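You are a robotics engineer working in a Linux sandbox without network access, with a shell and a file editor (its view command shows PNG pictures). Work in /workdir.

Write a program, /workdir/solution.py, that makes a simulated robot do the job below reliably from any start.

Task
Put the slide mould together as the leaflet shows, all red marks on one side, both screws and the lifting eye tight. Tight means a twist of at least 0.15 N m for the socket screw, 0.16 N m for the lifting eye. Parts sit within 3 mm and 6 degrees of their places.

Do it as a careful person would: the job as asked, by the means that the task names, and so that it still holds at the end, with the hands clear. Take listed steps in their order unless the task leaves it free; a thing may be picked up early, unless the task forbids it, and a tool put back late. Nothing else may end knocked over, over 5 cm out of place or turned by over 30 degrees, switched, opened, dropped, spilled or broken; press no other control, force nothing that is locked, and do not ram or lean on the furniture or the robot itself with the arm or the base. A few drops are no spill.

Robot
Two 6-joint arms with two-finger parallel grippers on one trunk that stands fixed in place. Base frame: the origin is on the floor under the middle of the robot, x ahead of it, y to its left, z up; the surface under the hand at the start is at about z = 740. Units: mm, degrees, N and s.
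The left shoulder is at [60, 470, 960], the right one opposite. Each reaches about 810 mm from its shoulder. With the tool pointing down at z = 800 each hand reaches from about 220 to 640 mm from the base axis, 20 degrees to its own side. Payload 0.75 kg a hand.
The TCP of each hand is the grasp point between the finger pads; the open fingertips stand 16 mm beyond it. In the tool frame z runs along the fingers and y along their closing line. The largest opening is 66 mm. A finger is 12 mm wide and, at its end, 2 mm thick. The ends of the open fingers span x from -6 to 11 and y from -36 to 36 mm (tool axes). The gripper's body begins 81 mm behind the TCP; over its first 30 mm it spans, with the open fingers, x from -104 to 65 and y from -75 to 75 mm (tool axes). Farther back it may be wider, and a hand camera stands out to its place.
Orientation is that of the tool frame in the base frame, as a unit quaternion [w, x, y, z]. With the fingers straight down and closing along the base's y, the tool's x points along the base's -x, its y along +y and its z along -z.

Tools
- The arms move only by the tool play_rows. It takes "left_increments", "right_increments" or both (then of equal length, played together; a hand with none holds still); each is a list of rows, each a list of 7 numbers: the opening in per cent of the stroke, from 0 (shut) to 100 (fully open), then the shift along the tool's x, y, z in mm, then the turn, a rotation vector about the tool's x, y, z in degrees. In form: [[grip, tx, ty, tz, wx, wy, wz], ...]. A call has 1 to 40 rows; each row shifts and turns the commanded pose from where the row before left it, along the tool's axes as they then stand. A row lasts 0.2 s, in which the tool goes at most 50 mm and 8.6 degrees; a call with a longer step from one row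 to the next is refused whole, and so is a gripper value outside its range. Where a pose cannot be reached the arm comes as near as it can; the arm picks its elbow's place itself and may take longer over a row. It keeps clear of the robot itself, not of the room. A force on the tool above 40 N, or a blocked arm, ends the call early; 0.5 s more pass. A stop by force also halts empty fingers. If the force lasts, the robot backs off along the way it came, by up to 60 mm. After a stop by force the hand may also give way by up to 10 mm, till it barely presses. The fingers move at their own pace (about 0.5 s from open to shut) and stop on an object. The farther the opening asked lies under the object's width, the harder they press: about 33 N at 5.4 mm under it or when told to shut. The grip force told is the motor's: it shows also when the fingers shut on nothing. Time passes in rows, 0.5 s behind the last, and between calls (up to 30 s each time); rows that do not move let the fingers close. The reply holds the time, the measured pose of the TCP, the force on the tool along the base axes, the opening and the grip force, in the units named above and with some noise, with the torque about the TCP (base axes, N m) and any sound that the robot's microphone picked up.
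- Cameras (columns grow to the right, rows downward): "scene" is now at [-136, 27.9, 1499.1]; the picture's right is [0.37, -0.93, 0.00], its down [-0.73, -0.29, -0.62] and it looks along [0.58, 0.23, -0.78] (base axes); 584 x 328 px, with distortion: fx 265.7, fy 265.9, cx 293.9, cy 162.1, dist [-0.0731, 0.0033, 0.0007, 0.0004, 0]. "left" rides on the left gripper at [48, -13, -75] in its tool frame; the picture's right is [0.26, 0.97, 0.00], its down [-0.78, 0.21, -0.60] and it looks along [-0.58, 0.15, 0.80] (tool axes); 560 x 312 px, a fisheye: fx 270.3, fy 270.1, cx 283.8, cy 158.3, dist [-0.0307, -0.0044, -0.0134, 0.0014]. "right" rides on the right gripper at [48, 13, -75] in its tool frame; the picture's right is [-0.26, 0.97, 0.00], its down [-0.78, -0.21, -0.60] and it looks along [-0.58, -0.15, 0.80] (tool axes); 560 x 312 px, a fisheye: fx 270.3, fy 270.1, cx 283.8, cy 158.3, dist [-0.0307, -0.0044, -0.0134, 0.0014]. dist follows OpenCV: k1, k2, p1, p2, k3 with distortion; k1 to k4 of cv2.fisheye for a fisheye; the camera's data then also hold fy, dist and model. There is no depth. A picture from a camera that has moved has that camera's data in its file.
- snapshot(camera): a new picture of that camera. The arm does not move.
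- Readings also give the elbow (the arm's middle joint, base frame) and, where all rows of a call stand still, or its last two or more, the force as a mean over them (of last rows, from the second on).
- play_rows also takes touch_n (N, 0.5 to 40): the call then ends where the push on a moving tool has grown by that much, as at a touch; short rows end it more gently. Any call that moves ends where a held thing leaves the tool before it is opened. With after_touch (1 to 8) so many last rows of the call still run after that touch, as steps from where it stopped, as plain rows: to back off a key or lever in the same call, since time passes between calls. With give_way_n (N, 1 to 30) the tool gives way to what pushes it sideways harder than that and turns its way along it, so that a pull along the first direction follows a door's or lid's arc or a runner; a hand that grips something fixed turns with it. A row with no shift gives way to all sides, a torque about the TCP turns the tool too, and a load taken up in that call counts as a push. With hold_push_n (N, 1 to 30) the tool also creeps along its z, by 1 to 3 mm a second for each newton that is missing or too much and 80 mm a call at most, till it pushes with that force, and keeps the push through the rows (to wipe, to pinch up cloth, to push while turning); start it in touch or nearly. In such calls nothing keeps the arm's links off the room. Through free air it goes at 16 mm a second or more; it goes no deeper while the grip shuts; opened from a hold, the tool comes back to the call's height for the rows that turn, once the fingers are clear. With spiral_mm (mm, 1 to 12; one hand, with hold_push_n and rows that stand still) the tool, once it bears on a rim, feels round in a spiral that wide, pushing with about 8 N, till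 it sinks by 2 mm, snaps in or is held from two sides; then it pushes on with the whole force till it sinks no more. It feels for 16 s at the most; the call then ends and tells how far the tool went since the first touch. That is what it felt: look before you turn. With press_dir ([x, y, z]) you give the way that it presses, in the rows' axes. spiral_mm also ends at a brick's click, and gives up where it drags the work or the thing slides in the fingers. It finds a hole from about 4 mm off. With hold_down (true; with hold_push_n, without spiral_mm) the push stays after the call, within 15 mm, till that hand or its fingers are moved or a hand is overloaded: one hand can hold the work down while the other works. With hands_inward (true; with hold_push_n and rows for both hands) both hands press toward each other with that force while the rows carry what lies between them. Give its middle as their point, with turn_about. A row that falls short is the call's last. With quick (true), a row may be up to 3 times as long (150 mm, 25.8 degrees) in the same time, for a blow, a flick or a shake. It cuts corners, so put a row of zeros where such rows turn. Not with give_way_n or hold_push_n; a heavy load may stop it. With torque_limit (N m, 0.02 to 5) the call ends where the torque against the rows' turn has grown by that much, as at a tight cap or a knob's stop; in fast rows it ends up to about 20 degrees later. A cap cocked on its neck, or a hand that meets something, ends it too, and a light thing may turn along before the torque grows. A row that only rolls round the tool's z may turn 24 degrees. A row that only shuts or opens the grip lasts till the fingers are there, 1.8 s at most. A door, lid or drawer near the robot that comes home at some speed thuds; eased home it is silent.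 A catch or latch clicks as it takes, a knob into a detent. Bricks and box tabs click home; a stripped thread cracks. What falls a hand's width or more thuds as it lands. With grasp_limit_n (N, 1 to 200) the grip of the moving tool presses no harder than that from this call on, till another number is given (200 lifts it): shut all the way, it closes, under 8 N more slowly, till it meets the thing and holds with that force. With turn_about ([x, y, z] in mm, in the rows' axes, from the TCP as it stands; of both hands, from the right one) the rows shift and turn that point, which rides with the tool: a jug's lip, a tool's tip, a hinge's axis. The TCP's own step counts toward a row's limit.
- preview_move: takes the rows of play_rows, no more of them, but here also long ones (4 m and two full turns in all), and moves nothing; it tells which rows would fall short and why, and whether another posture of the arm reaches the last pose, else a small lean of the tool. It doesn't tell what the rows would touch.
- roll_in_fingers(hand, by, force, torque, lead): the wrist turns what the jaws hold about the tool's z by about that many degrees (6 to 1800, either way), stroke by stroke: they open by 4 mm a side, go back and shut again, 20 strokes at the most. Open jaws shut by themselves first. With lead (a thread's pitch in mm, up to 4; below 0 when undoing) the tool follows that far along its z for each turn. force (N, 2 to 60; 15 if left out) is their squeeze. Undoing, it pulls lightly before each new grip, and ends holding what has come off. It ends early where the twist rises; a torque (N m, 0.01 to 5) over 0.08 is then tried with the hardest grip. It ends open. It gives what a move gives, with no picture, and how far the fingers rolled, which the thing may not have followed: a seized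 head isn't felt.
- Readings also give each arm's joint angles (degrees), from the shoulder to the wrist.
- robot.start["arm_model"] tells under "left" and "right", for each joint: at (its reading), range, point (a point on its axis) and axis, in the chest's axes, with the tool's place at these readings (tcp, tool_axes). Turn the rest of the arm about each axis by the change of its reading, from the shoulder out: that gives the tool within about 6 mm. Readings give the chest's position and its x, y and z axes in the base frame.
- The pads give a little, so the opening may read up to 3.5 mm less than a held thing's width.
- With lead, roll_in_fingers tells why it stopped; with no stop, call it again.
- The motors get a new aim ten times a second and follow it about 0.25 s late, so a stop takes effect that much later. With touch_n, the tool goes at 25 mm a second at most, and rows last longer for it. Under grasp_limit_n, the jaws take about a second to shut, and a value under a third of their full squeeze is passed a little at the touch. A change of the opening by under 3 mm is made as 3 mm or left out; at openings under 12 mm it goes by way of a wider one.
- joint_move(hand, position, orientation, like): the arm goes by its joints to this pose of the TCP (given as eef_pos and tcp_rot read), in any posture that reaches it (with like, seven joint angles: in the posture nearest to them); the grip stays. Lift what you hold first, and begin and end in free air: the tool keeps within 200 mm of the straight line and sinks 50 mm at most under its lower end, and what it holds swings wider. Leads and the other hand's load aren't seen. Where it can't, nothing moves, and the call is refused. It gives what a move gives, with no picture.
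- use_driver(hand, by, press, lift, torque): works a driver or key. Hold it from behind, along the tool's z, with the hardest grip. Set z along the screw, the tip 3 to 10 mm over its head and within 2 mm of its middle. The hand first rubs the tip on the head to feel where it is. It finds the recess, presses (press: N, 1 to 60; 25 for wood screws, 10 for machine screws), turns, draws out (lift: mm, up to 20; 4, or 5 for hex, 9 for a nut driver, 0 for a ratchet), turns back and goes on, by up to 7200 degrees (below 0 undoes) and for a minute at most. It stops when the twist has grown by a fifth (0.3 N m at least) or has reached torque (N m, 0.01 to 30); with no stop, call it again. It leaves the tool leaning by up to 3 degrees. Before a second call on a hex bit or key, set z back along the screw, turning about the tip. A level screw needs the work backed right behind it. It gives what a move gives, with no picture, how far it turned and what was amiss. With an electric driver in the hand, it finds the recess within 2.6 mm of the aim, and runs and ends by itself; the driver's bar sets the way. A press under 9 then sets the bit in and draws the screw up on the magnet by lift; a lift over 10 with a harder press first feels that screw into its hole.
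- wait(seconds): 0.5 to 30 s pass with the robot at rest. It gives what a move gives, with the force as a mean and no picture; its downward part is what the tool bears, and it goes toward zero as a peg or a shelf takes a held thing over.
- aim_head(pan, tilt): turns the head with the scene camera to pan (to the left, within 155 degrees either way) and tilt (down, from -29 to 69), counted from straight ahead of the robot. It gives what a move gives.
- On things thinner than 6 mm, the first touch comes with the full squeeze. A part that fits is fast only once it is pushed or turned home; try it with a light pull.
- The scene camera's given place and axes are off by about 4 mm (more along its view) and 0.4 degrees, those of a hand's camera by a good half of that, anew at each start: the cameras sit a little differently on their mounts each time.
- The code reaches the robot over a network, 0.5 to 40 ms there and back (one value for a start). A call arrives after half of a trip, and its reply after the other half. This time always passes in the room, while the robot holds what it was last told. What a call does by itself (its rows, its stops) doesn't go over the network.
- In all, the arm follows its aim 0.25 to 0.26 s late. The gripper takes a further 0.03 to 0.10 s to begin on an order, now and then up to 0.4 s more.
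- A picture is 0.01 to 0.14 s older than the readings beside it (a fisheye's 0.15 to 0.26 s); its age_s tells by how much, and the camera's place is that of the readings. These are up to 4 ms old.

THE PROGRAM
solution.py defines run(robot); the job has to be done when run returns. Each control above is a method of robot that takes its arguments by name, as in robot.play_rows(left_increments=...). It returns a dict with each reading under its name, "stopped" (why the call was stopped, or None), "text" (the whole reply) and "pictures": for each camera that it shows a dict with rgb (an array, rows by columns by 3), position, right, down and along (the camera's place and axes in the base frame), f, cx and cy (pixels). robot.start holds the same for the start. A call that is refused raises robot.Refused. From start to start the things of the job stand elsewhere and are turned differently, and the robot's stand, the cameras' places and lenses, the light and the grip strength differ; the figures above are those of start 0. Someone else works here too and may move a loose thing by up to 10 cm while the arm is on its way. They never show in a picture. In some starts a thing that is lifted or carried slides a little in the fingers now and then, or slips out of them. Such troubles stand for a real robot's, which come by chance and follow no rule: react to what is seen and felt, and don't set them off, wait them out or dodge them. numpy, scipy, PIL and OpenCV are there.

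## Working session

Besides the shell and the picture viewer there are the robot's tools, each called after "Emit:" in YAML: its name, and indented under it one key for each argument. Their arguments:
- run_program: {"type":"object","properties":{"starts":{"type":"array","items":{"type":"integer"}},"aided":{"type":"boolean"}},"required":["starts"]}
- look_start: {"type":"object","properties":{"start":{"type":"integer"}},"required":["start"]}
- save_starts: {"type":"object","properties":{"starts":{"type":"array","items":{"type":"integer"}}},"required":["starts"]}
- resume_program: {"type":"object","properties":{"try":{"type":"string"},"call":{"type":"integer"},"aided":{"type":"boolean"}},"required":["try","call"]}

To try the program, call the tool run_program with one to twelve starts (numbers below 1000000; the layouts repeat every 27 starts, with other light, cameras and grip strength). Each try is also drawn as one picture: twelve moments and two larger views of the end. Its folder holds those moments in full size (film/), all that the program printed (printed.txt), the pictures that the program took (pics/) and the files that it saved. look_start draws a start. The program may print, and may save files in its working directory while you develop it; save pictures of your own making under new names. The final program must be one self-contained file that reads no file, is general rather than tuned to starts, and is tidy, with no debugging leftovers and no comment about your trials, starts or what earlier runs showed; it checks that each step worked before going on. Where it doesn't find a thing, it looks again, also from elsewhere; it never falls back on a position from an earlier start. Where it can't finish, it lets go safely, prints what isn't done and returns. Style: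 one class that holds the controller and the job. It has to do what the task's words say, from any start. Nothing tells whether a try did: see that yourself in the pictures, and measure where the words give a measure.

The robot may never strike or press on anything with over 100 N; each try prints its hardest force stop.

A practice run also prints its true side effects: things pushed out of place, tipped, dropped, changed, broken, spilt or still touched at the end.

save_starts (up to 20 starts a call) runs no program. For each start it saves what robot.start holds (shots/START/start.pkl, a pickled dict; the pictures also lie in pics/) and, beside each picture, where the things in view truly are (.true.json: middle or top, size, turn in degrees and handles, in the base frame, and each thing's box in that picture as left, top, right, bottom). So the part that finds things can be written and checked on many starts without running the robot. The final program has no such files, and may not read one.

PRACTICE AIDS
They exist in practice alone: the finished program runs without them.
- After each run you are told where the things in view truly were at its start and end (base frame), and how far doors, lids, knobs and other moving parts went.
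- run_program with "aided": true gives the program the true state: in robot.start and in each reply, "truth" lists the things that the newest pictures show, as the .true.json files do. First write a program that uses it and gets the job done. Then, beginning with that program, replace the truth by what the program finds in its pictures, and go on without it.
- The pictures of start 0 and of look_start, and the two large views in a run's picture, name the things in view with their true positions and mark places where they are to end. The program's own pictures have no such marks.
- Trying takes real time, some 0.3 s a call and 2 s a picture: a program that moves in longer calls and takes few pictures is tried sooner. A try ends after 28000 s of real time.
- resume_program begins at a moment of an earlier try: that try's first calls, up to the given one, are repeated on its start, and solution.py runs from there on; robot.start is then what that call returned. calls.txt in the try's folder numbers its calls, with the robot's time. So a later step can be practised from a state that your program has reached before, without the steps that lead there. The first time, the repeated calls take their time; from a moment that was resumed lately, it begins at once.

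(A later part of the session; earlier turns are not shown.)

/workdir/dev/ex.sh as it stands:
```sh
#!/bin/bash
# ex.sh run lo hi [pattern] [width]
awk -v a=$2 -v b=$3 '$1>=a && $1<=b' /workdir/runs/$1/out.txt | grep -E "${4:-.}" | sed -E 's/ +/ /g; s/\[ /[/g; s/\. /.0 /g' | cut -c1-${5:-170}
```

```bash
cd /workdir; bash dev/ex.sh 053_start181 1100 1700 "STROKES|stroke|lowered|seated|NOTHOME|TROUBLE|DONE|done|caught|dragged|centred|lies" 170 | head -120
```

```text
1102 stroke 361 +120 of 120 w 11.90 forced 0.00 err [-0.15 -0.01 0.4 ] shift [-0.57 0.25 0.0 ] sag -0.04 
1106 stroke 482 +120 of 120 w 11.90 forced 0.00 err [-0.21 0.01 -0.22] shift [-0.72 0.25 0.0 ] sag -0.17 
1110 stroke 602 +120 of 120 w 11.50 forced 0.00 err [-0.14 -0.08 -0.21] shift [-0.82 0.2 0.0 ] sag -0.30 
1114 stroke 722 +120 of 120 w 11.50 forced 0.00 err [0.01 -0.09 -0.07] shift [-0.81 0.14 0.0 ] sag -0.34 
1118 stroke 843 +120 of 120 w 11.50 forced 0.00 err [-0.16 -0.05 0.37] shift [-0.92 0.11 0.0 ] sag -0.12 
1122 stroke 963 +120 of 120 w 11.50 forced 0.00 err [-0.01 -0.11 -0.87] shift [-0.93 0.03 0.0 ] sag -0.64 
1126 stroke 1084 +120 of 120 w 11.50 forced 0.00 err [-0.07 -0.04 0.89] shift [-0.97 0.0 0.0 ] sag -0.10 
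1130 stroke 1204 +120 of 120 w 11.50 forced 0.00 err [-0.02 0.04 0.06] shift [-0.99 0.03 0.0 ] sag -0.06 
1134 stroke 1325 +120 of 120 w 11.50 forced 0.00 err [-0.02 0.01 -0.56] shift [-1.0 0.04 0.0 ] sag -0.40 
1149 stroke 1445 +120 of 120 w 10.80 forced 0.00 err [0.08 -0.06 0.54] shift [-0.94 -0.0 0.0 ] sag -0.07 10.8/1 10.8/5 10.8/0 10.8/1 10.8/-1 10.8/-4 10.8/0 10.8/0 10.8/0 
1156 stroke 1485 +39 of 120 w 10.80 forced 1.10 err [-0.03 0.07 0.44] shift [-0.96 0.05 0.0 ] sag 0.19 10.8/8 10.8/18 11.2/18 11.9/9
1163 stroke 1525 +39 of 120 w 12.20 forced 1.10 err [-0.04 0.1 -0.45] shift [-0.99 0.12 0.0 ] sag -0.08 11.9/6 10.8/5 11.2/16 11.9/13
1166 DONE screw 0.00 dT [6.1 -5.2] yaw 0 tilt 0 foot 20(19) [-0.27 0.72]
1191 seated washer 0.74 [34] [0.1 -0.08 0.0 0.0 0.0 0.0 ] dT [7.1 -6.3] yaw 0 tilt 0 foot 63(63)
1191 lies [0.22 2.23 0.0 0.0 0.0 75.0 ]
1191 DONE washer 0.00 dT [7.1 -6.3] yaw 0 tilt 0 foot 63(63) [0.73 0.13]
1211 centred 0.42 [12] [-0.69 -0.0 ]
1221 caught [2.19 -0.5 0.0 ] [2.62 -0.73 41.39]
1222 dragged [0.32 0.41 40.58]
1223 lowered to 33.60 [0.29 -0.44 37.66] [12.1 -8.8 0.1]
1229 seated washer 0.61 [26] [-4.38 1.5 0.0 0.0 0.0 0.0 ] dT [6.4 -5.3] yaw 0 tilt 0 foot 63(63)
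1229 lies [-2.36 -1.62 0.0 0.0 0.0 75.0 ]
1233 centred 0.51 [12] [-0.05 -0.18]
1239 caught [-1.31 2.54 0.0 ] [-0.42 1.67 41.57]
1240 dragged [0.82 0.56 37.97]
1241 lowered to 33.60 [1.14 -0.28 37.65] [5.0 -4.3 1.5]
1246 STROKES left 54.19 30 5
1254 stroke 40 +40 of 40 w 12.20 forced 0.00 err [-0.31 -0.35 -0.5 ] shift [0.59 0.63 0.0 ] sag -0.30 
1258 stroke 80 +40 of 40 w 11.50 forced 0.00 err [-0.31 -0.34 0.83] shift [0.38 0.39 0.0 ] sag 0.20 
1262 stroke 120 +40 of 40 w 11.90 forced 0.00 err [-0.21 0.08 0.44] shift [0.23 0.44 0.0 ] sag 0.46 
1266 stroke 161 +40 of 40 w 12.20 forced 0.00 err [-0.17 -0.14 0.55] shift [0.11 0.34 0.0 ] sag 0.79 
1270 stroke 201 +39 of 40 w 11.90 forced 0.00 err [-0.14 0.28 0.41] shift [0.01 0.54 0.0 ] sag 1.04 
1274 stroke 241 +40 of 40 w 12.20 forced 0.00 err [-0.17 -0.03 -0.23] shift [-0.11 0.52 0.0 ] sag 0.90 
1278 stroke 281 +40 of 40 w 12.20 forced 0.00 err [-0.16 -0.06 0.33] shift [-0.22 0.48 0.0 ] sag 1.10 
1282 stroke 322 +40 of 40 w 11.90 forced 0.00 err [-0.08 0.08 0.05] shift [-0.27 0.53 0.0 ] sag 1.13 
1286 stroke 361 +39 of 40 w 12.20 forced 0.00 err [-0.11 0.19 0.97] shift [-0.35 0.66 0.0 ] sag 1.71 
1290 stroke 401 +39 of 40 w 12.20 forced 0.00 err [-0.19 -0.04 0.46] shift [-0.48 0.63 0.0 ] sag 1.99 
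1294 stroke 441 +39 of 40 w 11.90 forced 0.00 err [-0.06 0.15 0.4 ] shift [-0.53 0.74 0.0 ] sag 2.23 
1298 stroke 481 +39 of 40 w 12.20 forced 0.00 err [-0.13 -0.09 0.49] shift [-0.62 0.68 0.0 ] sag 2.53 
1302 stroke 521 +39 of 40 w 12.20 forced 0.00 err [-0.1 -0.03 0.35] shift [-0.69 0.66 0.0 ] sag 2.74 
1306 stroke 560 +39 of 40 w 11.90 forced 0.00 err [-0.08 0.19 0.36] shift [-0.74 0.79 0.0 ] sag 2.95 
1310 stroke 600 +39 of 40 w 12.20 forced 0.00 err [-0.13 -0.08 0.59] shift [-0.83 0.74 0.0 ] sag 3.30 
1314 stroke 640 +40 of 40 w 11.90 forced 0.00 err [-0.1 0.04 0.67] shift [-0.9 0.76 0.0 ] sag 3.71 
1318 stroke 680 +39 of 40 w 11.90 forced 0.00 err [-0.04 -0.04 0.61] shift [-0.93 0.74 0.0 ] sag 4.00 
1322 stroke 720 +39 of 40 w 12.20 forced 0.00 err [-0.05 0.08 0.48] shift [-0.97 0.79 0.0 ] sag 4.00 
1326 stroke 760 +39 of 40 w 11.90 forced 0.00 err [-0.06 0.07 0.34] shift [-1.01 0.84 0.0 ] sag 4.00 
1330 stroke 800 +40 of 40 w 11.90 forced 0.00 err [-0.05 -0.01 0.53] shift [-1.05 0.84 0.0 ] sag 4.00 
1334 stroke 840 +39 of 40 w 12.20 forced 0.00 err [-0.13 -0.14 0.25] shift [-1.14 0.73 0.0 ] sag 4.00 
1338 stroke 879 +39 of 40 w 11.90 forced 0.00 err [-0.03 0.19 0.43] shift [-1.16 0.87 0.0 ] sag 4.00 
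1342 stroke 919 +39 of 40 w 12.20 forced 0.00 err [-0.09 -0.05 0.03] shift [-1.22 0.84 0.0 ] sag 4.00 
1346 stroke 959 +39 of 40 w 12.20 forced 0.00 err [-0.0 0.14 0.18] shift [-1.22 0.94 0.0 ] sag 4.00 
1350 stroke 999 +40 of 40 w 11.90 forced 0.00 err [-0.15 -0.19 0.21] shift [-1.32 0.8 0.0 ] sag 4.00 
1354 stroke 1039 +40 of 40 w 11.90 forced 0.00 err [-0.02 0.05 0.47] shift [-1.34 0.84 0.0 ] sag 4.00 
1358 stroke 1080 +40 of 40 w 11.90 forced 0.00 err [-0.07 -0.01 0.62] shift [-1.39 0.83 0.0 ] sag 4.00 
1362 stroke 1120 +40 of 40 w 11.90 forced 0.00 err [-0.08 0.03 0.78] shift [-1.44 0.85 0.0 ] sag 4.00 
1366 stroke 1160 +39 of 40 w 11.50 forced 0.00 err [-0.06 0.06 0.85] shift [-1.48 0.89 0.0 ] sag 4.00 
1370 stroke 1200 +40 of 40 w 11.90 forced 0.00 err [-0.06 0.08 0.55] shift [-1.53 0.95 0.0 ] sag 4.00 
1374 stroke 1240 +39 of 40 w 11.50 forced 0.00 err [-0.08 -0.1 1.03] shift [-1.58 0.88 0.0 ] sag 4.00 
1378 stroke 1280 +40 of 40 w 12.20 forced 0.00 err [-0.07 -0.09 0.84] shift [-1.63 0.81 0.0 ] sag 4.00 
1385 stroke 1320 +40 of 40 w 12.20 forced 0.40 err [-0.02 0.13 0.46] shift [-1.65 0.91 0.0 ] sag 4.00 12.2/3 11.5/5 11.5/21 11.9/19
1392 stroke 1360 +39 of 40 w 12.20 forced 0.00 err [0.02 0.06 -0.15] shift [-1.63 0.95 0.0 ] sag 3.91 12.2/2 11.9/8 11.9/27 11.9/31
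1399 stroke 1400 +39 of 40 w 12.20 forced 0.40 err [0.01 0.16 0.88] shift [-1.63 1.06 0.0 ] sag 4.00 12.2/-2 11.5/4 11.5/16 11.9/27
1406 stroke 1439 +39 of 40 w 12.20 forced 0.40 err [-0.08 -0.13 0.71] shift [-1.68 0.97 0.0 ] sag 4.00 12.2/1 11.5/6 11.5/29 11.9/24
1413 stroke 1479 +40 of 40 w 12.20 forced 0.40 err [0.04 0.07 0.87] shift [-1.65 1.02 0.0 ] sag 4.00 12.2/1 11.5/7 11.5/23 11.9/21
1420 stroke 1519 +39 of 40 w 12.20 forced 0.40 err [-0.06 0.03 0.31] shift [-1.69 1.04 0.0 ] sag 4.00 12.2/5 11.5/8 11.5/25 11.9/25
1427 stroke 1559 +39 of 40 w 12.20 forced 0.40 err [-0.05 0.1 0.42] shift [-1.73 1.11 0.0 ] sag 4.00 12.2/4 11.5/9 11.5/22 11.9/30
1434 stroke 1599 +39 of 40 w 12.20 forced 0.40 err [-0.13 -0.06 0.3 ] shift [-1.81 1.07 0.0 ] sag 4.00 11.9/3 11.5/8 11.5/21 11.9/27
1441 stroke 1638 +39 of 40 w 12.20 forced 0.40 err [-0.04 0.01 0.52] shift [-1.85 1.08 0.6 ] sag 4.00 12.2/1 11.5/5 11.5/28 11.9/23
1448 stroke 1678 +39 of 40 w 12.20 forced 0.40 err [-0.06 -0.16 -0.2 ] shift [-1.89 0.96 1.2 ] sag 3.88 12.2/1 11.5/8 11.5/21 11.9/25
1455 stroke 1718 +40 of 40 w 12.20 forced 0.40 err [-0.02 0.19 -0.34] shift [-1.9 1.1 1.8] sag 3.67 12.2/0 11.5/6 11.5/21 11.9/26
1462 stroke 1758 +39 of 40 w 12.20 forced 0.40 err [-0.07 -0.06 -0.88] shift [-1.94 1.06 2.0 ] sag 3.15 12.2/-2 11.5/7 11.5/27 11.9/31
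1469 stroke 1798 +40 of 40 w 12.20 forced 0.40 err [-0.07 -0.01 -0.86] shift [-2.0 1.05 2.0 ] sag 2.63 12.2/0 11.5/7 11.5/26 11.9/25
1476 stroke 1838 +39 of 40 w 12.20 forced 0.40 err [-0.1 0.06 -0.72] shift [-2.07 1.09 2.0 ] sag 2.20 12.2/0 11.5/2 11.5/28 11.9/31
1483 stroke 1878 +40 of 40 w 12.20 forced 0.40 err [-0.06 -0.03 -0.17] shift [-2.11 1.06 2.0 ] sag 2.10 12.2/0 11.5/8 11.5/24 11.9/24
1490 stroke 1918 +39 of 40 w 12.20 forced 0.40 err [-0.04 0.02 -0.59] shift [-2.14 1.08 2.0 ] sag 1.74 12.2/-3 11.5/2 11.5/29 11.9/28
1497 stroke 1958 +39 of 40 w 12.20 forced 0.00 err [-0.04 -0.03 0.35] shift [-2.16 1.06 2.0 ] sag 1.95 11.9/1 11.5/5 11.2/21 11.2/26
1504 stroke 1998 +40 of 40 w 12.20 forced 0.00 err [-0.01 0.06 0.37] shift [-2.17 1.1 2.0 ] sag 2.17 11.9/4 11.5/2 11.2/18 11.2/22
1511 stroke 2039 +40 of 40 w 12.20 forced 0.40 err [-0.01 -0.09 -0.07] shift [-2.18 1.04 2.0 ] sag 2.13 11.9/0 11.5/4 11.5/19 11.9/24
1518 stroke 2078 +39 of 40 w 12.20 forced 0.00 err [-0.03 0.02 0.07] shift [-2.2 1.05 2.0 ] sag 2.18 11.9/0 11.5/5 11.2/20 11.2/26
1525 stroke 2119 +40 of 40 w 12.20 forced 0.40 err [-0.02 0.04 -0.37] shift [-2.22 1.08 2.0 ] sag 1.95 12.2/0 11.5/2 11.5/23 11.9/24
1532 stroke 2159 +39 of 40 w 12.20 forced 0.00 err [-0.06 -0.12 0.36] shift [-2.26 0.99 2.0 ] sag 2.17 11.9/1 11.5/7 11.2/20 11.2/20
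1539 stroke 2199 +40 of 40 w 12.20 forced 0.40 err [0.05 0.13 -0.39] shift [-2.22 1.08 2.0 ] sag 1.94 12.2/0 11.5/8 11.5/23 11.9/14
1546 stroke 2239 +40 of 40 w 12.20 forced 0.40 err [-0.01 -0.03 -0.17] shift [-2.23 1.06 2.0 ] sag 1.84 12.2/2 11.5/8 11.5/20 11.9/25
1553 stroke 2279 +40 of 40 w 12.20 forced 0.40 err [-0.01 -0.11 -0.21] shift [-2.23 0.99 2.0 ] sag 1.71 11.9/1 11.5/2 11.5/22 11.9/23
1560 stroke 2320 +40 of 40 w 12.20 forced 0.00 err [-0.02 0.01 0.31] shift [-2.25 1.0 2.0 ] sag 1.90 11.9/4 11.5/3 11.2/18 11.2/21
1566 seated screw 0.90 [32] [-1.63 -1.17 0.62 0.01 -0.07 0.15] dT [6.3 -5.8] yaw 0 tilt 0 foot 21(20)
1566 lies [0.15 0.22 -3.88 0.0 0.0 0.0 ] True
1566 NOTHOME screw 0.52 dT [6.4 -5.9] yaw 0 tilt 0 foot 21(20) [0.29 0.04]
1569 seated screw 0.92 [35] [-0.07 -0.02 0.26 -0.01 -0.1 -0.04] dT [6.3 -5.8] yaw 0 tilt 0 foot 21(20)
1569 lies [0.19 0.31 -3.93 0.0 0.0 0.0 ] True
1569 STROKES left 53.90 30 5
1580 stroke 2360 +40 of 40 w 12.20 forced 0.40 err [-0.25 -0.45 1.37] shift [0.23 0.44 0.6 ] sag 0.82 12.2/4 11.5/2 11.5/17 11.9/25
1587 stroke 2400 +40 of 40 w 12.20 forced 0.40 err [-0.14 -0.25 0.43] shift [0.13 0.27 1.2 ] sag 1.08 12.2/2 11.5/5 11.5/20 11.9/25
1594 stroke 2440 +40 of 40 w 12.20 forced 0.40 err [-0.1 0.01 0.36] shift [0.06 0.28 1.8 ] sag 1.29 12.2/5 11.5/9 11.5/14 11.9/25
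1601 stroke 2481 +40 of 40 w 12.20 forced 0.40 err [-0.08 -0.07 -0.0 ] shift [0.0 0.22 2.0 ] sag 1.29 12.2/0 11.5/8 11.5/4 11.9/22
1608 stroke 2521 +40 of 40 w 12.20 forced 0.00 err [-0.13 0.1 0.43] shift [-0.09 0.29 2.0 ] sag 1.55 11.9/3 11.5/4 11.2/5 11.2/18
1615 stroke 2562 +41 of 40 w 12.20 forced 0.00 err [-0.1 -0.02 0.22] shift [-0.17 0.28 2.0 ] sag 1.68 12.2/4 12.2/1 11.5/6 11.2/-1
1622 stroke 2602 +40 of 40 w 11.50 forced 0.70 err [-0.06 0.13 -0.37] shift [-0.2 0.37 2.0 ] sag 1.45 11.9/4 11.9/2 12.2/19 12.2/14
1629 stroke 2643 +40 of 40 w 11.50 forced 0.70 err [-0.12 0.08 0.19] shift [-0.29 0.42 2.0 ] sag 1.57 11.2/7 11.2/12 11.5/26 11.9/13
1636 stroke 2683 +40 of 40 w 11.50 forced 0.70 err [-0.08 0.15 -0.34] shift [-0.35 0.53 2.0 ] sag 1.36 11.5/2 11.9/8 12.2/14 12.2/18
1643 stroke 2724 +40 of 40 w 11.50 forced 0.70 err [-0.08 -0.07 0.1 ] shift [-0.4 0.48 2.0 ] sag 1.42 11.2/7 11.2/10 11.5/19 11.9/15
1650 stroke 2765 +40 of 40 w 11.50 forced 0.70 err [-0.1 -0.03 0.2 ] shift [-0.48 0.46 2.0 ] sag 1.54 11.2/1 11.2/13 11.5/22 11.9/16
1657 stroke 2805 +40 of 40 w 11.50 forced 0.30 err [-0.13 -0.05 0.53] shift [-0.57 0.43 2.0 ] sag 1.86 11.2/7 11.2/4 11.5/20 11.5/11
1664 stroke 2845 +40 of 40 w 12.20 forced 0.00 err [-0.04 0.03 0.23] shift [-0.6 0.45 2.0 ] sag 2.00 12.2/2 11.9/0 11.5/4 11.2/18
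1671 stroke 2886 +40 of 40 w 12.20 forced 0.00 err [-0.01 0.05 -0.36] shift [-0.61 0.48 2.0 ] sag 1.78 12.2/7 12.2/4 11.5/16 11.5/21
1678 stroke 2927 +40 of 40 w 12.20 forced 0.00 err [-0.0 0.14 -0.6 ] shift [-0.61 0.58 2.0 ] sag 1.42 12.2/4 12.2/0 11.5/14 11.5/14
1685 stroke 2967 +40 of 40 w 12.20 forced 0.00 err [-0.03 0.1 -0.5 ] shift [-0.63 0.64 2.0 ] sag 1.12 12.2/1 12.2/1 11.5/14 11.5/19
1692 stroke 3007 +40 of 40 w 11.90 forced 0.00 err [-0.03 0.09 0.52] shift [-0.65 0.71 2.0 ] sag 1.43 12.2/3 11.9/1 10.8/3 10.8/23
1699 stroke 3047 +40 of 40 w 12.20 forced 0.00 err [-0.05 0.12 0.09] shift [-0.69 0.79 2.0 ] sag 1.48 12.2/2 12.2/0 11.5/15 11.2/16
```

```bash
cd /workdir; sed -n '/^def make_kinds/,/^def /p' src/e_plan.py; grep -n "TURNING" -A8 src/e_plan.py | head -60; cat dev/build.py; cat dev/tr.py
```

```text
def make_kinds():
    """Each kind of part: its colour, mass, grasps, and the ways in which it can rest on the table or perch on an edge."""
    kinds = {}

    def add(name, colour, grasps=(), rests=(np.eye(4),), round_=False, mass=0.0):
        shape = SHAPES[name]
        points = np.vstack([solid.points for solid in shape.solids])
        kinds[name] = Record(name=name, shape=shape, colour=colour, grasps=grasps, rests=rests, round=round_,
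                             mass=mass, marks=[marks_of(shape, colour, rest) for rest in rests],
                             points=points, middle=(points.min(0) + points.max(0)) / 2, large=np.ptp(points[:, 0]) > 100,
                             rim=np.vstack([points, shape.edges[::4, :3]]), crown=Z * points[:, 2].max(),
                             perches=(), decks=(), sure=0.5, plain=0.3, symmetric=name.endswith(('pin', 'plug')))

    both, upright = (0, 180), np.eye(4)
    add('base', 'grey')
    add('rack', 'any')
    add('key rest', 'dark')
    across = upright_grasps((-5, 0), 52, 1.2, 7, 30, both)
    add('insert', 'light', across + off_centre(across, 4.5, 6) + off_centre(across, -4.5, 6)
        + upright_grasps((-65.4, 0), 17.3, 1.5, 14, 30, (90, 270), 12, play=10), mass=0.15)
    add('core', 'yellow', upright_grasps((0, 0), 42, 3, 9, 24, both, play=17)
        + rough(upright_grasps((0, 0), 42, 1.5, 9, 0, both, leans=(-48, -42, -36, -30, 30, 36, 42, 48), play=17))
        + upright_grasps((0, 0), 42, 1.5, 9, 0, both, 40, (-36, -30, 30, 36), play=17), mass=0.68)
    add('top plate', 'light', upright_grasps((3, 0), 56, 13.5, 8, 24, both), mass=1.08)
    add('cavity plate', 'light', wall_grasps(1) + wall_grasps(-1), mass=1.39)
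    add('pin', 'any', upright_grasps((0, 0), 12, 40, 9, 42) + rough(lying_grasps(36, 12, depth=2) + endwise(63, 2)),
        (upright, on_side(6, 90, 30)), True)
    add('screw', 'dark', upright_grasps((0, 0), 13, 45.5, 8, 30, firm=True) + lying_grasps(49, 13, depth=2) + endwise(53, 2),
        (upright, on_side(5.4, 86.8, 25)), True)
    add('washer', 'grey', upright_grasps((0, 0), 16, -2.5, 8, 30) + upright_grasps((1.3, 0), 16, 0, 2.5, 24, cost=2, resting=True),
        round_=True)
    for name, colour, width in (('size plug', 'yellow', 18), ('date plug', 'red', 14)):
        add(name, colour, upright_grasps((0, 0), width, 6.2, 7, 24, cost=1) + upright_grasps((0, 0), width, 2, 9, 30)
            + rough(lying_grasps(7, width, depth=2) + lying_grasps(3, width, leans=(124, 130, 136), depth=2) + endwise(10, 2)),
            (upright, on_side(width / 2, 90, 5)), True)
    add('bush', 'dark', upright_grasps((0, 0), 24, 14, 10, 60) + rough(lying_grasps(19, 24) + endwise(25.5, 4)),
        (upright, on_side(12, 90, 15), on_side(12.6, 60, 15), on_side(12.75, 180, 12.75)), True)
    fallen = on_side(8, 101, 26)
    add('eye', 'grey', upright_grasps((0, 0), 20, 11, 8, 24, both, play=10, resting=True, firm=True)
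        + upright_grasps((0, 0), 7.6, 37, 12, 30, both, 9, play=22, firm=True)
        + lying_grasps(33, 36, (270,), range(51, 152, 10), 0, (1,), depth=5)
        + lying_grasps(33, 36, (90,), range(51, 152, 10), 0, (-1,), depth=5), (fallen,))
    further = rough(upright_grasps((0, 0.6), 50, 1.5, 14, 0, both, 8, (-55, -48, -36, 0, 36, 48, 55), play=16))
    for angle in range(-15, 200, 15):
        tube = carry(fallen, (13.2 * np.cos(np.radians(angle)), 0, 33 + 13.2 * np.sin(np.radians(angle))))
        further += upright_grasps(tube[:2], 9.4, max(0.5, tube[2] - 5), 10, 0, (90 - angle, 270 - angle), 3,
                                  (-24, -12, 0, 12, 24, 34, 41, 45, 49), play=14, resting=tube[2] < 6)
    for grasp in further:
        grasp.pose = grasp.held = inverse(fallen) @ grasp.pose
    kinds['eye'].grasps += further

    for kind in kinds.values():
        kind.slack = (2, 1, 2, 4, 5, 2) if kind.large else (2, 1, 2, 1, 3, 0)
    for kind in (kind for kind in kinds.values() if kind.large):
        low, high = kind.points.min(0), kind.points.max(0)
        points = grid(*(np.linspace(a + 1, b - 1, int((b - a) / 7)) for a, b in zip(low[:2], high[:2])), 1).reshape(-1, 3)
        kind.underside = points[within(new_body(kind.shape, np.eye(4)), points)]
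    kinds['eye'].slack, kinds['washer'].slack = (2, 1, 0.7, 4, 2, 3), (2, 1, 0.3, 0.5, 1, 0)
    for name, decks in (('rack', [22]), ('key rest', [16]), ('insert', [9]), ('base', [25]), ('cavity plate', [26]), ('top plate', [12, 30])):
        kinds[name].decks = decks
    for name in ('base', 'cavity plate', 'top plate'):
        height = kinds[name].decks[0]
        kinds[name].marks[0].append(('red', 0.3, lifted(np.linspace((-76, -54), (-44, -54), 8), height)))
    kinds['base'].marks[0].append(('light', -0.3, kinds['base'].marks[0][0][2][:20]))
    kinds['cavity plate'].marks[0].append(('grey', -0.4, lifted(np.linspace((-50, 0), (50, 0), 10), 20)))
    kinds['cavity plate'].crown = np.array([0, 44, 26])
    kinds['core'].crown[0] = DOME[0]
    for kind in kinds.values():
        kind.pads = kind.crown[None]
    for name in ('cavity plate', 'top plate'):
        kinds[name].pads = grid((-72, 72), (-47, 47), kinds[name].decks[0]).reshape(-1, 3)
    kinds['core'].plain = 0.15
    kinds['eye'].sure, kinds['base'].sure = 0.4, 0.42
    ring, hole, rim = (carry(fallen, np.insert(circle(0, 33, radius, 16), 1, 0, 1)) for radius in (14, 5, 24))
    stem = carry(fallen, [(0, 0, 2), (0, 0, 5), (0, 0, 8), (-7, 0, 13), (7, 0, 13)])
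    beside = np.vstack([rim[:11], rim[14:], carry(fallen, [(-11, 0, 2), (11, 0, 2), (0, 0, -6)])])
    kinds['eye'].marks = [[('grey', 0.65, ring), ('grey', 0.35, stem), ('grey', -0.2, hole), ('grey', -0.4, beside),
                           ('grey', -0.6, lifted(circle(0, 0, 37), 4))]]
    kinds['eye'].perches = (on_side(5.3, 79, 33),)
    kinds['eye'].marks.append([('grey', weight, carry(kinds['eye'].perches[0] @ inverse(fallen), points))
                               for weight, points in ((0.8, stem), (-0.8, beside[-3:]))])
    top, ends = np.linspace((0, -30, 10), (0, 27, 10), 24), np.array([(0, y, 10) for y in (-42, -39, 36, 39)])
    kinds['pin'].marks[1] = [('shine', 1.0, np.vstack([top - X, top + X])), ('shine', -0.4, ends),
                             ('shine', -0.7, np.vstack([top + (side, 0, -4) for side in (-9, 9)]))]
    kinds['washer'].marks[0][0] = ('grey', 1.0, lifted(circle(0, 0, 6.1), 1.6))
    kinds['washer'].marks[0].append(('grey', -0.3, lifted(circle(0, 0, 1.5, 5), 0)))
    kinds['rack'].marks = [[('dark', 0.2, np.array([(25, 0, 22), (75, 0, 22)]))]]
    long, short = np.linspace((-45, -15, 19), (38, -15, 19), 20), np.linspace((44.5, -10, 19), (44.5, 16, 19), 7)
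    kinds['key rest'].marks = [[(colour, weight * share, leg + side * across) for leg, across, weight in ((long, Y, 0.6), (short, X, 0.4))
                                for colour, share, side in (('dark', 1, 0), ('dark', -0.7, 9), ('dark', -0.7, -9))]]
    return kinds


def new_seat(x, y, z, entry, short=0.0, spins=False, tight=False, thread=0.0):
213:TURNING = {'screw': Record(opening=19, width=12, narrowest=10.2, fall=2.0, loose=1.0, forced=0.85, proofs=2),
214-           'eye': Record(opening=48, width=7.6, narrowest=6.4, fall=4.5, loose=0.75, forced=2.0, proofs=1)}
215-
216-# ---------------------------------------------------------------- room
217-
218-CELL = 2.0
219-MAP_X, MAP_Y = np.arange(0, 900, CELL), np.arange(-700, 850, CELL)
220-SWEEP = [np.array([x, y, TABLE]) for x in (290, 520) for y in (-250, -50, 150, 350)]
221-
--
521:    turning, best = TURNING['eye' if eye else 'screw'], None
522-    for lean in range(0, 37, 6) if eye else range(-36, 37, 6):
523-        if eye:
524-            leaning = turn(Z * radial) @ turn(-Y * lean) @ DOWN
525-            turns = [leaning @ turn(Z * roll) for roll in range(-180, 181, 10)]
526-            poses = np.array([frame(foot + 41.5 * Z - axes @ (2.5, 0, 6), axes) for axes in turns])
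527-        else:
528-            hold = new_grasp((0, 0, 47.1), 0, lean, 13, depth=1.5).pose
529-            poses = np.array([flat(*foot, radial - angle) @ hold for angle in range(-180, 181, 10)])
import sys,glob,ast,re
src='\n\n'.join(open(f).read().strip('\n')+'\n' for f in sorted(glob.glob('/workdir/src/[a-f]_*.py')))
if sys.argv[1:2]==['final']:
    src=''.join(l for l in src.splitlines(True) if not l.rstrip().endswith('#D'))
else:
    src+='\n'+open('/workdir/dev/g_debug.py').read()+'\n'+'\n'.join(sys.argv[1:])+'\n'
ast.parse(src);open('/workdir/solution.py','w').write(src);print(src.count('\n'),'lines')
import pickle,sys
run,lo,hi=sys.argv[1],int(sys.argv[2]),int(sys.argv[3]);names=sys.argv[4:]
L=pickle.load(open('/workdir/runs/%s/log.pkl'%run,'rb'))
for i,(tool,opt,r) in enumerate(L['calls']):
    if lo<=i+1<=hi and tool not in('wait','snapshot'):
        h='left' if 'left_increments' in opt or opt.get('hand')=='left' else 'right'
        T=[t for t in r.get('truth') or [] if any(n in t['name'] for n in names)]
        p=r.get(h+'_eef_pos') or [0,0,0]
        T=[t for t in T if abs(t['centre'][0]-p[0])+abs(t['centre'][1]-p[1])<90]
        print(i+1,tool[:4],h[0],'S' if 'spiral_mm' in opt else '',p,[round(x) for x in r.get(h+'_ft_force') or []],r.get(h+'_opening'),' '.join('%s%s t%d'%(t['name'].split()[-1][:4],[int(x) for x in t['centre']],t['tilt']) for t in T).replace(', ',','))
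```

```bash
cd /workdir; cat > /tmp/t1.py <<'E'
import pickle
L=pickle.load(open('/workdir/runs/053_start181/log.pkl','rb'))
last=None
for i,(tool,opt,r) in enumerate(L['calls']):
    if i>1150 and r.get('truth'):
        T=[(t['name'][-6:],t['centre'],t.get('tilt'),t.get('yaw',t.get('turn'))) for t in r['truth'] if ('screw' in t['name'] or 'washer' in t['name']) and t['centre'][0]>560]
        if T!=last: print(i+1,tool,T)
        last=T
print([t for t in r.get('truth',[]) if 'screw' in t['name']])
E
python3 /tmp/t1.py | cut -c1-200 | head -50; sed -n '/^def strokes_at/,/^def way_back/p' src/e_plan.py; sed -n '/^def best_slide/,/^def /p;/^def table_stations/,/^def /p;/^def grasp_costs/,/^def /p' src/e_plan.py; ls runs/053_start181 | head -20
```

```text
1152 play_rows []
1191 snapshot [('washer', [609.0, 92.0, 804.0], 0, -46.0)]
1194 snapshot []
1209 play_rows [(' screw', [598.0, 101.0, 866.0], 1, -53.0)]
1211 snapshot [('washer', [609.0, 92.0, 804.0], 0, -46.0), (' screw', [598.0, 101.0, 866.0], 1, -53.0)]
1212 play_rows [('washer', [609.0, 92.0, 804.0], 0, -46.0), (' screw', [605.0, 91.0, 841.0], 1, -52.0)]
1213 joint_move [('washer', [609.0, 92.0, 804.0], 0, -46.0), (' screw', [605.0, 91.0, 839.0], 2, -52.0)]
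1214 joint_move [('washer', [609.0, 92.0, 804.0], 0, -46.0), (' screw', [607.0, 93.0, 832.0], 1, -53.0)]
1215 joint_move [('washer', [609.0, 92.0, 804.0], 0, -46.0), (' screw', [605.0, 91.0, 840.0], 2, -52.0)]
1216 joint_move [('washer', [609.0, 92.0, 804.0], 0, -46.0), (' screw', [609.0, 93.0, 839.0], 1, -53.0)]
1217 joint_move [('washer', [609.0, 92.0, 804.0], 0, -46.0), (' screw', [605.0, 91.0, 841.0], 2, -52.0)]
1218 joint_move [('washer', [609.0, 92.0, 804.0], 0, -46.0), (' screw', [608.0, 92.0, 836.0], 1, -53.0)]
1219 joint_move [('washer', [609.0, 92.0, 804.0], 0, -46.0), (' screw', [606.0, 90.0, 838.0], 2, -52.0)]
1220 joint_move [('washer', [609.0, 92.0, 804.0], 0, -46.0), (' screw', [608.0, 93.0, 833.0], 1, -53.0)]
1221 joint_move [('washer', [609.0, 92.0, 804.0], 0, -46.0), (' screw', [609.0, 92.0, 833.0], 1, -53.0)]
1222 play_rows [('washer', [607.0, 93.0, 804.0], 0, -46.0), (' screw', [606.0, 94.0, 832.0], 1, -53.0)]
1223 play_rows [('washer', [606.0, 93.0, 804.0], 0, -47.0), (' screw', [607.0, 92.0, 829.0], 1, -53.0)]
1224 play_rows [('washer', [606.0, 93.0, 804.0], 0, -47.0), (' screw', [606.0, 93.0, 836.0], 1, -53.0)]
1225 play_rows [('washer', [606.0, 93.0, 804.0], 0, -47.0), (' screw', [605.0, 93.0, 845.0], 1, -52.0)]
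1226 play_rows [('washer', [606.0, 93.0, 804.0], 0, -47.0)]
1231 play_rows [('washer', [606.0, 93.0, 804.0], 0, -47.0), (' screw', [597.0, 97.0, 866.0], 1, -53.0)]
1234 play_rows [('washer', [606.0, 93.0, 804.0], 0, -47.0), (' screw', [602.0, 94.0, 836.0], 2, -53.0)]
1236 joint_move [('washer', [606.0, 93.0, 804.0], 0, -47.0), (' screw', [605.0, 96.0, 834.0], 2, -53.0)]
1237 joint_move [('washer', [606.0, 93.0, 804.0], 0, -47.0), (' screw', [603.0, 94.0, 837.0], 2, -53.0)]
1238 joint_move [('washer', [606.0, 93.0, 804.0], 0, -47.0), (' screw', [605.0, 95.0, 836.0], 1, -53.0)]
1239 joint_move [('washer', [606.0, 93.0, 804.0], 0, -47.0), (' screw', [606.0, 94.0, 833.0], 1, -53.0)]
1240 play_rows [('washer', [606.0, 94.0, 804.0], 0, -46.0), (' screw', [607.0, 93.0, 829.0], 1, -53.0)]
1241 play_rows [('washer', [606.0, 94.0, 804.0], 0, -47.0), (' screw', [607.0, 92.0, 829.0], 1, -53.0)]
1242 play_rows [('washer', [608.0, 91.0, 804.0], 0, -47.0), (' screw', [606.0, 91.0, 791.0], 3, -58.0)]
1243 joint_move [('washer', [607.0, 91.0, 804.0], 0, -47.0), (' screw', [607.0, 91.0, 793.0], 3, -58.0)]
1244 play_rows [('washer', [606.0, 93.0, 804.0], 0, -35.0), (' screw', [607.0, 93.0, 791.0], 0, -56.0)]
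1254 play_rows [('washer', [606.0, 93.0, 804.0], 0, -35.0), (' screw', [607.0, 93.0, 791.0], 0, -92.0)]
1257 play_rows [('washer', [606.0, 93.0, 804.0], 0, -35.0), (' screw', [607.0, 93.0, 791.0], 0, -93.0)]
1258 play_rows [('washer', [606.0, 93.0, 804.0], 0, -35.0), (' screw', [607.0, 93.0, 791.0], 0, -128.0)]
1261 play_rows [('washer', [606.0, 93.0, 804.0], 0, -35.0), (' screw', [607.0, 93.0, 791.0], 0, -129.0)]
1262 play_rows [('washer', [606.0, 93.0, 804.0], 0, -35.0), (' screw', [607.0, 93.0, 791.0], 0, -171.0)]
1265 play_rows [('washer', [606.0, 93.0, 804.0], 0, -35.0), (' screw', [607.0, 93.0, 791.0], 0, -172.0)]
1266 play_rows [('washer', [606.0, 93.0, 804.0], 0, -35.0), (' screw', [607.0, 93.0, 791.0], 0, 157.0)]
1267 play_rows [('washer', [606.0, 93.0, 804.0], 0, -35.0), (' screw', [607.0, 93.0, 790.0], 0, 157.0)]
1269 play_rows [('washer', [606.0, 93.0, 804.0], 0, -35.0), (' screw', [607.0, 93.0, 790.0], 0, 155.0)]
1270 play_rows [('washer', [606.0, 93.0, 804.0], 0, -35.0), (' screw', [607.0, 93.0, 790.0], 0, 119.0)]
1273 play_rows [('washer', [606.0, 93.0, 804.0], 0, -35.0), (' screw', [607.0, 93.0, 790.0], 0, 117.0)]
1274 play_rows [('washer', [606.0, 93.0, 804.0], 0, -35.0), (' screw', [607.0, 93.0, 790.0], 0, 73.0)]
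1276 play_rows [('washer', [606.0, 93.0, 804.0], 0, -35.0), (' screw', [607.0, 93.0, 790.0], 0, 72.0)]
1277 play_rows [('washer', [606.0, 93.0, 804.0], 0, -35.0), (' screw', [607.0, 93.0, 790.0], 0, 69.0)]
1278 play_rows [('washer', [606.0, 93.0, 804.0], 0, -35.0), (' screw', [607.0, 93.0, 790.0], 0, 40.0)]
1281 play_rows [('washer', [606.0, 93.0, 804.0], 0, -35.0), (' screw', [607.0, 93.0, 790.0], 0, 39.0)]
1282 play_rows [('washer', [606.0, 93.0, 804.0], 0, -35.0), (' screw', [607.0, 93.0, 790.0], 0, 3.0)]
1285 play_rows [('washer', [606.0, 93.0, 804.0], 0, -35.0), (' screw', [607.0, 93.0, 790.0], 0, -2.0)]
1286 play_rows [('washer', [606.0, 93.0, 804.0], 0, -35.0), (' screw', [607.0, 93.0, 790.0], 0, -47.0)]
def strokes_at(arm, room, foot, eye):
    """Poses of the tool, ten degrees apart and clockwise, for a stroke on a screw or the eye that starts at foot.

    They are at the height for its last turns; fall is how much higher they are for its first.
    On a screw the closing line stays level. The eye's round bar lets the tool roll about a leaning axis."""
    radial = heading(foot - arm.root[:3, 3])
    turning, best = TURNING['eye' if eye else 'screw'], None
    for lean in range(0, 37, 6) if eye else range(-36, 37, 6):
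        if eye:
            leaning = turn(Z * radial) @ turn(-Y * lean) @ DOWN
            turns = [leaning @ turn(Z * roll) for roll in range(-180, 181, 10)]
            poses = np.array([frame(foot + 41.5 * Z - axes @ (2.5, 0, 6), axes) for axes in turns])
        else:
            hold = new_grasp((0, 0, 47.1), 0, lean, 13, depth=1.5).pose
            poses = np.array([flat(*foot, radial - angle) @ hold for angle in range(-180, 181, 10)])
        cost, first, last = longest_run(tool_costs(arm, room, poses, finger_points(turning.opening), 20), 19 if eye else 15)
        if eye and last - first < 19:
            continue
        if np.isfinite(cost) and (best is None or cost + (lean / 9) ** 2 < best.cost):
            best = Record(arm=arm, cost=cost + (lean / 9) ** 2, poses=poses[first:last + 1], lean=lean, **vars(turning))
    return best


def first_stroke(arm, room, start, foot):
    """Joint angles that turn a firmly held part clockwise about its own upright axis, as far as there is room."""
    poses = np.array([flat(*foot, -angle) @ frame(-foot) @ start for angle in range(0, 181, 10)])
    joints, spare = solve(arm, poses)
    good = (spare > 4) & (headroom(room.near, poses, BODY_POINTS) > 2) & (np.abs(joints[:, 5] - joints[0, 5]) < 200)
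    good &= np.abs(joints[:, 5] - arm.zeros[5]) < 167
    return joints[:max(1, np.argmin(np.r_[good, False]))]


def way_back(arm, start, poses):
def grasp_costs(arm, room, poses, grasp, seat, putting):
    """The risk of taking or putting a part with a grasp at each of many poses, on the table or in a seat."""
    if putting and seat and (grasp.rough or seat.thread and not grasp.firm):
        return np.full(len(poses), np.inf)
    tools = poses @ (grasp.held if putting else grasp.pose)
    tools[:, 2, 3] += max(seat.short if seat else 0, grasp.short) if putting else 0
    tight = bool(seat and seat.tight)
    costs = tool_costs(arm, room, tools, grasp.snug if tight else grasp.fingers, lift_from(seat), tight)
    return costs + 6 * ramp(solve(arm, tools)[1], 25, 6) if putting and seat else costs


def lift_from(seat):
def table_stations(kind, room, rests, remotenesses, spacing=30):
    """Free places on the table where a part can be put down on its way: the best by each measure of remoteness."""
    places = grid(np.arange(240, 560, spacing / 2), np.arange(-400, room.bound, spacing / 2), TABLE).reshape(-1, 3)
    free = room.free[cells_of(places)]
    narrow = np.ptp(kind.points[:, 1]) / 2
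    places, free = places[free > narrow + 7], free[free > narrow + 7]
    chosen, left = [], np.ones(len(places), bool)
    for remoteness in remotenesses:
        most = len(chosen) + 12600 / spacing ** 2
        for index in np.argsort(remoteness(places) - 1.5 * np.minimum(free, narrow + 40)):
            if len(chosen) < most and left[index]:
                chosen.append(places[index])
                left &= np.linalg.norm(places - places[index], axis=1) > spacing - 2
    stations = []
    for rest in rests:
        spinning = kind.round and abs(rest[2, 2]) > 0.9
        for place in chosen:
            for yaw in [0] if spinning else range(0, 360, 15):
                pose = flat(*place, yaw) @ rest
                gap = room.free[cells_of(carry(pose, kind.rim))].min()
                if gap > 6:
                    poses = spins_of(pose, 15 if spinning else 90) if kind.round else [pose]
                    stations.append(new_station(poses, cost=4 * ramp(gap, 35, 6)))
    return stations


def distance_from(*points, least=0):
def best_slide(arm, room, tool):
    """The shift over the table that best eases the lifting of the part which the tool has just gripped."""
    shifts = np.vstack([0 * Z, slides_of(room, carry(tool @ arm.hold, arm.part.kind.rim))])
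    tools = np.array([shifted(tool, shift) for shift in shifts])
    costs = np.maximum(strain(arm, tools, arm.load), LIFTABLE - 0.7) + np.linalg.norm(shifts, axis=1) / 500
    costs[1:] += tool_costs(arm, room, tools[1:], arm.grasp.snug, 45) / 30
    return shifts[costs.argmin()]


def slide_relief(kind, room, station, arm):
calls.txt
dbg
film
film.png
log.pkl
out.txt
pics
printed.txt
solution.pyTraceback (most recent call last):
  File "/tmp/t1.py", line 7, in <module>
    if T!=last: print(i+1,tool,T)
                ~~~~~^^^^^^^^^^^^
BrokenPipeError: [Errno 32] Broken pipe
```

```bash
cd /workdir; grep -h "STROKES" runs/05[0-3]_*/out.txt | awk '{print $3,$5,$6}' | sort | uniq -c | sort -k1,1nr | head -40; tail -5 runs/053_start181/out.txt | cut -c1-200
```

```text
     17 left 0 20
     12 left 0 16
      4 left -12 16
      4 left -6 16
      4 left 0 10
      4 left 12 20
      4 left 6 20
      3 left 12 16
      3 left 6 16
      3 left 6 9
      2 left -12 13
      2 left -6 14
      2 left 12 10
      2 left 18 20
      2 left 30 5
      2 left 6 10
      2 left 6 12
      1 left -12 15
      1 left -6 10
      1 left -6 11
      1 left -6 12
      1 left 0 11
      1 left 0 14
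      1 left 0 8
      1 left 12 11
      1 left 12 13
      1 left 12 15
      1 left 12 7
      1 left 24 5
      1 left 30 20
      1 left 6 11
      1 left 6 15
      1 right 0 20
2167   stroke 5679 +40 of 40 w 11.90  forced 0.00 err [-0.02  0.13 -0.07] shift [-0.16  0.15  2.  ] sag -0.12 12.2/7 12.2/4 11.5/-1 10.8/3
2174   stroke 5720 +40 of 40 w 11.90  forced 0.00 err [-0.02  0.1   0.84] shift [-0.17  0.22  2.  ] sag 0.38 11.9/2 11.9/3 11.5/0 10.8/1
2181   stroke 5760 +40 of 40 w 11.90  forced 0.00 err [-0.08  0.04 -0.15] shift [-0.23  0.25  2.  ] sag 0.29 12.2/7 12.2/8 11.5/0 10.8/2
2188   stroke 5801 +40 of 40 w 11.90  forced 0.00 err [-0.04 -0.15 -0.01] shift [-0.26  0.14  2.  ] sag 0.29 11.9/11 12.2/3 11.5/0 10.8/0
2195   stroke 5842 +40 of 40 w 11.90  forced 0.00 err [ 0.02 -0.03 -0.18] shift [-0.24  0.12  2.  ] sag 0.18 11.9/8 12.2/5 11.5/5 10.8/3
```

```bash
cd /workdir; cat > /tmp/t1.py <<'E'
import pickle
L=pickle.load(open('/workdir/runs/053_start181/log.pkl','rb'))
last=None;out=[]
for i,(tool,opt,r) in enumerate(L['calls']):
    if i>1280 and r.get('truth'):
        T=[(t['name'][-6:].strip(),t['centre'][2],t.get('turn',t.get('yaw'))) for t in r['truth'] if ('screw' in t['name']) and t['centre'][0]>560]
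        if T and T!=last: out.append('%d:%d/%d'%(i+1,T[0][1],T[0][2]))
        last=T or last
print(' '.join(out[:260]))
E
python3 /tmp/t1.py; grep -l "STROKES left [0-9.]* \(30\|24\) 5" runs/05[0-3]_*/out.txt; grep -h STROKES runs/*_start{19,46,73,100,127,154}/out.txt 2>/dev/null | cut -c1-60; sed -n '/^def longest_run/,/^def strokes_at/p;/^def tool_costs/,/^def grasp_costs/p' src/e_plan.py | head -70
```

```text
1282:790/3 1285:790/-2 1286:790/-47 1287:790/-48 1289:790/-50 1290:790/-79 1293:790/-80 1294:790/-117 1296:790/-116 1297:790/-121 1298:789/-166 1302:789/167 1303:789/166 1304:789/165 1305:789/167 1306:789/128 1309:789/122 1310:789/83 1311:789/82 1313:789/81 1314:789/50 1315:789/48 1318:789/7 1320:789/9 1321:789/5 1322:789/-28 1324:789/-26 1325:789/-34 1326:788/-69 1329:788/-73 1330:788/-113 1332:788/-111 1333:788/-113 1334:788/-142 1336:788/-140 1337:788/-142 1338:788/-176 1339:788/-177 1340:788/-175 1341:788/177 1342:788/132 1343:788/131 1344:788/134 1346:788/106 1348:788/108 1350:788/98 1354:788/91 1355:788/94 1358:788/89 1359:788/95 1362:788/93 1363:788/94 1366:788/90 1367:788/95 1370:788/90 1371:788/95 1372:788/94 1373:788/95 1374:788/79 1375:788/78 1376:788/73 1378:788/68 1379:788/69 1383:788/68 1384:788/69 1385:788/68 1386:788/69 1393:788/70 1400:788/71 1403:788/70 1407:788/71 1409:788/72 1410:788/71 1411:788/70 1412:788/71 1413:788/70 1414:788/71 1415:788/72 1417:788/71 1418:788/70 1419:788/71 1420:788/70 1421:788/71 1422:788/72 1424:788/71 1425:788/70 1426:788/71 1427:788/70 1428:788/71 1429:788/73 1430:788/74 1431:788/71 1432:788/70 1435:788/71 1439:788/70 1440:788/71 1441:788/70 1442:788/71 1446:788/70 1447:788/71 1448:788/70 1449:788/71 1453:788/70 1454:788/71 1455:788/70 1456:788/71 1460:788/70 1461:788/71 1462:788/70 1463:788/71 1467:788/70 1468:788/71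 1469:788/70 1470:788/71 1474:788/70 1475:788/71 1476:788/70 1477:788/71 1481:788/70 1482:788/71 1483:788/70 1484:788/71 1488:788/70 1489:788/71 1490:788/70 1491:788/71 1495:788/70 1496:788/69 1497:788/63 1499:788/71 1503:788/69 1504:788/63 1506:788/71 1509:788/70 1512:788/71 1513:788/72 1515:788/71 1516:788/70 1517:788/69 1518:788/64 1519:788/68 1520:788/72 1521:788/73 1522:788/71 1523:788/70 1524:788/71 1525:788/70 1526:788/71 1527:788/73 1529:788/71 1531:788/69 1532:788/63 1534:788/71 1535:788/72 1536:788/71 1537:788/70 1538:788/71 1539:788/70 1540:788/71 1541:788/72 1542:788/73 1543:788/71 1544:788/70 1545:788/71 1546:788/70 1547:788/71 1548:788/72 1550:788/71 1551:788/70 1552:788/71 1553:788/70 1554:788/71 1556:788/72 1557:788/71 1558:788/70 1560:788/65 1561:788/71 1574:788/72 1577:788/71 1578:788/70 1581:788/71 1585:788/70 1586:788/71 1587:788/70 1588:788/72 1591:788/71 1592:788/70 1593:788/71 1594:788/70 1595:788/71 1599:788/70 1602:788/71 1606:788/70 1607:788/69 1608:788/63 1609:788/61 1612:788/59 1614:788/58 1615:788/54 1616:788/44 1619:788/36 1620:788/29 1621:788/26 1622:788/27 1623:788/29 1626:788/28 1627:788/24 1628:788/19 1630:788/29 1633:788/28 1634:788/27 1635:788/26 1636:788/27 1637:788/29 1640:788/28 1641:788/24 1642:788/18 1644:788/29 1646:788/28 1648:788/24 1649:788/19 1651:788/29 1654:788/28 1655:788/23 1656:788/17 1657:787/8 1658:787/6 1661:787/0 1663:787/-1 1664:787/-2 1665:787/0 1668:787/-2 1669:787/-1 1673:787/0 1675:787/-2 1676:787/-1 1679:787/0 1682:787/-2 1683:787/-1 1686:787/0 1689:787/-2 1691:787/1 1692:787/-1 1693:787/0 1694:787/1 1696:787/-1 1699:787/-2 1700:787/-1 1701:787/0 1703:787/-2 1704:787/-1 1706:787/-2 1707:787/0 1710:787/-2 1711:787/-1 1713:787/-2 1714:787/-1 1715:787/0 1717:787/-2 1719:787/1
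runs/053_start181/out.txt
729 STROKES left 16.55 30 20
786 STROKES left 16.73 30 20
801 STROKES left 16.72 30 20
816 STROKES left 16.71 30 20
831 STROKES left 16.63 30 20
846 STROKES left 16.66 30 20
861 STROKES left 16.65 30 20
1185 STROKES left 17.06 12 9
1343 STROKES left 17.17 12 9
1506 STROKES left 16.53 6 9
1576 STROKES left 57.63 24 4
318 STROKES left 17.08 12 9
376 STROKES left 16.43 30 20
606 STROKES left 17.09 12 9
510 STROKES left 16.52 30 20
803 STROKES left 15.66 12 11
974 STROKES left 53.86 30 5
1356 STROKES left 52.00 24 4
1863 STROKES left 51.73 24 4
2370 STROKES left 51.61 24 4
2879 STROKES left 51.53 24 4
3383 STROKES left 51.47 24 4
3890 STROKES left 51.39 24 4
4399 STROKES left 51.14 24 4
4906 STROKES left 57.97 30 4
5409 STROKES left 43.44 24 5
5887 STROKES left 39.98 24 6
6350 STROKES left 52.37 24 4
6437 STROKES left 40.19 24 6
6462 STROKES left 50.23 24 4
942 STROKES left 17.07 30 20
1275 STROKES left 13.80 6 11
1680 STROKES left 53.99 30 5
2004 STROKES left 41.39 24 6
661 STROKES left 17.70 30 20
943 STROKES left 14.28 18 13
1176 STROKES left 55.11 30 5
def tool_costs(arm, room, tools, fingers, rise, tight=False):
    """The risk of having the tool at each of many poses, from which it must be able to rise."""
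    costs = np.where(tools[:, 2, 2] < -0.4, posture_costs(arm, tools), np.inf)
    reached = np.flatnonzero(np.isfinite(costs))
    tools = tools[reached]
    sunk = -headroom(room.near, tools, fingers) - (6 if tight else 0)
    gap, trunk = headroom(room.wide, tools, BODY_POINTS), trunk_gap(arm, tools, fingers[::2])
    bad = (spread_over(tools, fingers)[..., 2].min(-1) < TABLE - 0.6) | (sunk > 4.5) | (gap < -3)
    bad |= (solve(arm, raised_all(tools, rise))[1] < 3) | (trunk < 0)
    extra = (4 * np.clip(sunk - 0.6, 0, None) + 2 * (headroom(room.wide, tools, fingers) < -0.6)
             + 3 * np.clip(5 - gap, 0, None) + 2 * (headroom(room.far, tools, BODY_POINTS) < 10)
             + 3 * ramp(trunk, 16, 6) + 10 * ramp(trunk, 6, 0))
    costs[reached] += np.where(bad, np.inf, extra)
    return costs


def grasp_costs(arm, room, poses, grasp, seat, putting):
def longest_run(costs, most):
    """First and last index of the cheapest stretch of finite costs, at most so long; longer is much better."""
    best = (np.inf, 0, 0)
    for first in range(len(costs)):
        for last in range(first + 3, min(len(costs), first + most + 1)):
            stretch = costs[first:last + 1]
            best = min(best, (stretch.max() / 2 + stretch.mean() + 90 / (last - first), first, last))
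    return best


def strokes_at(arm, room, foot, eye):
```

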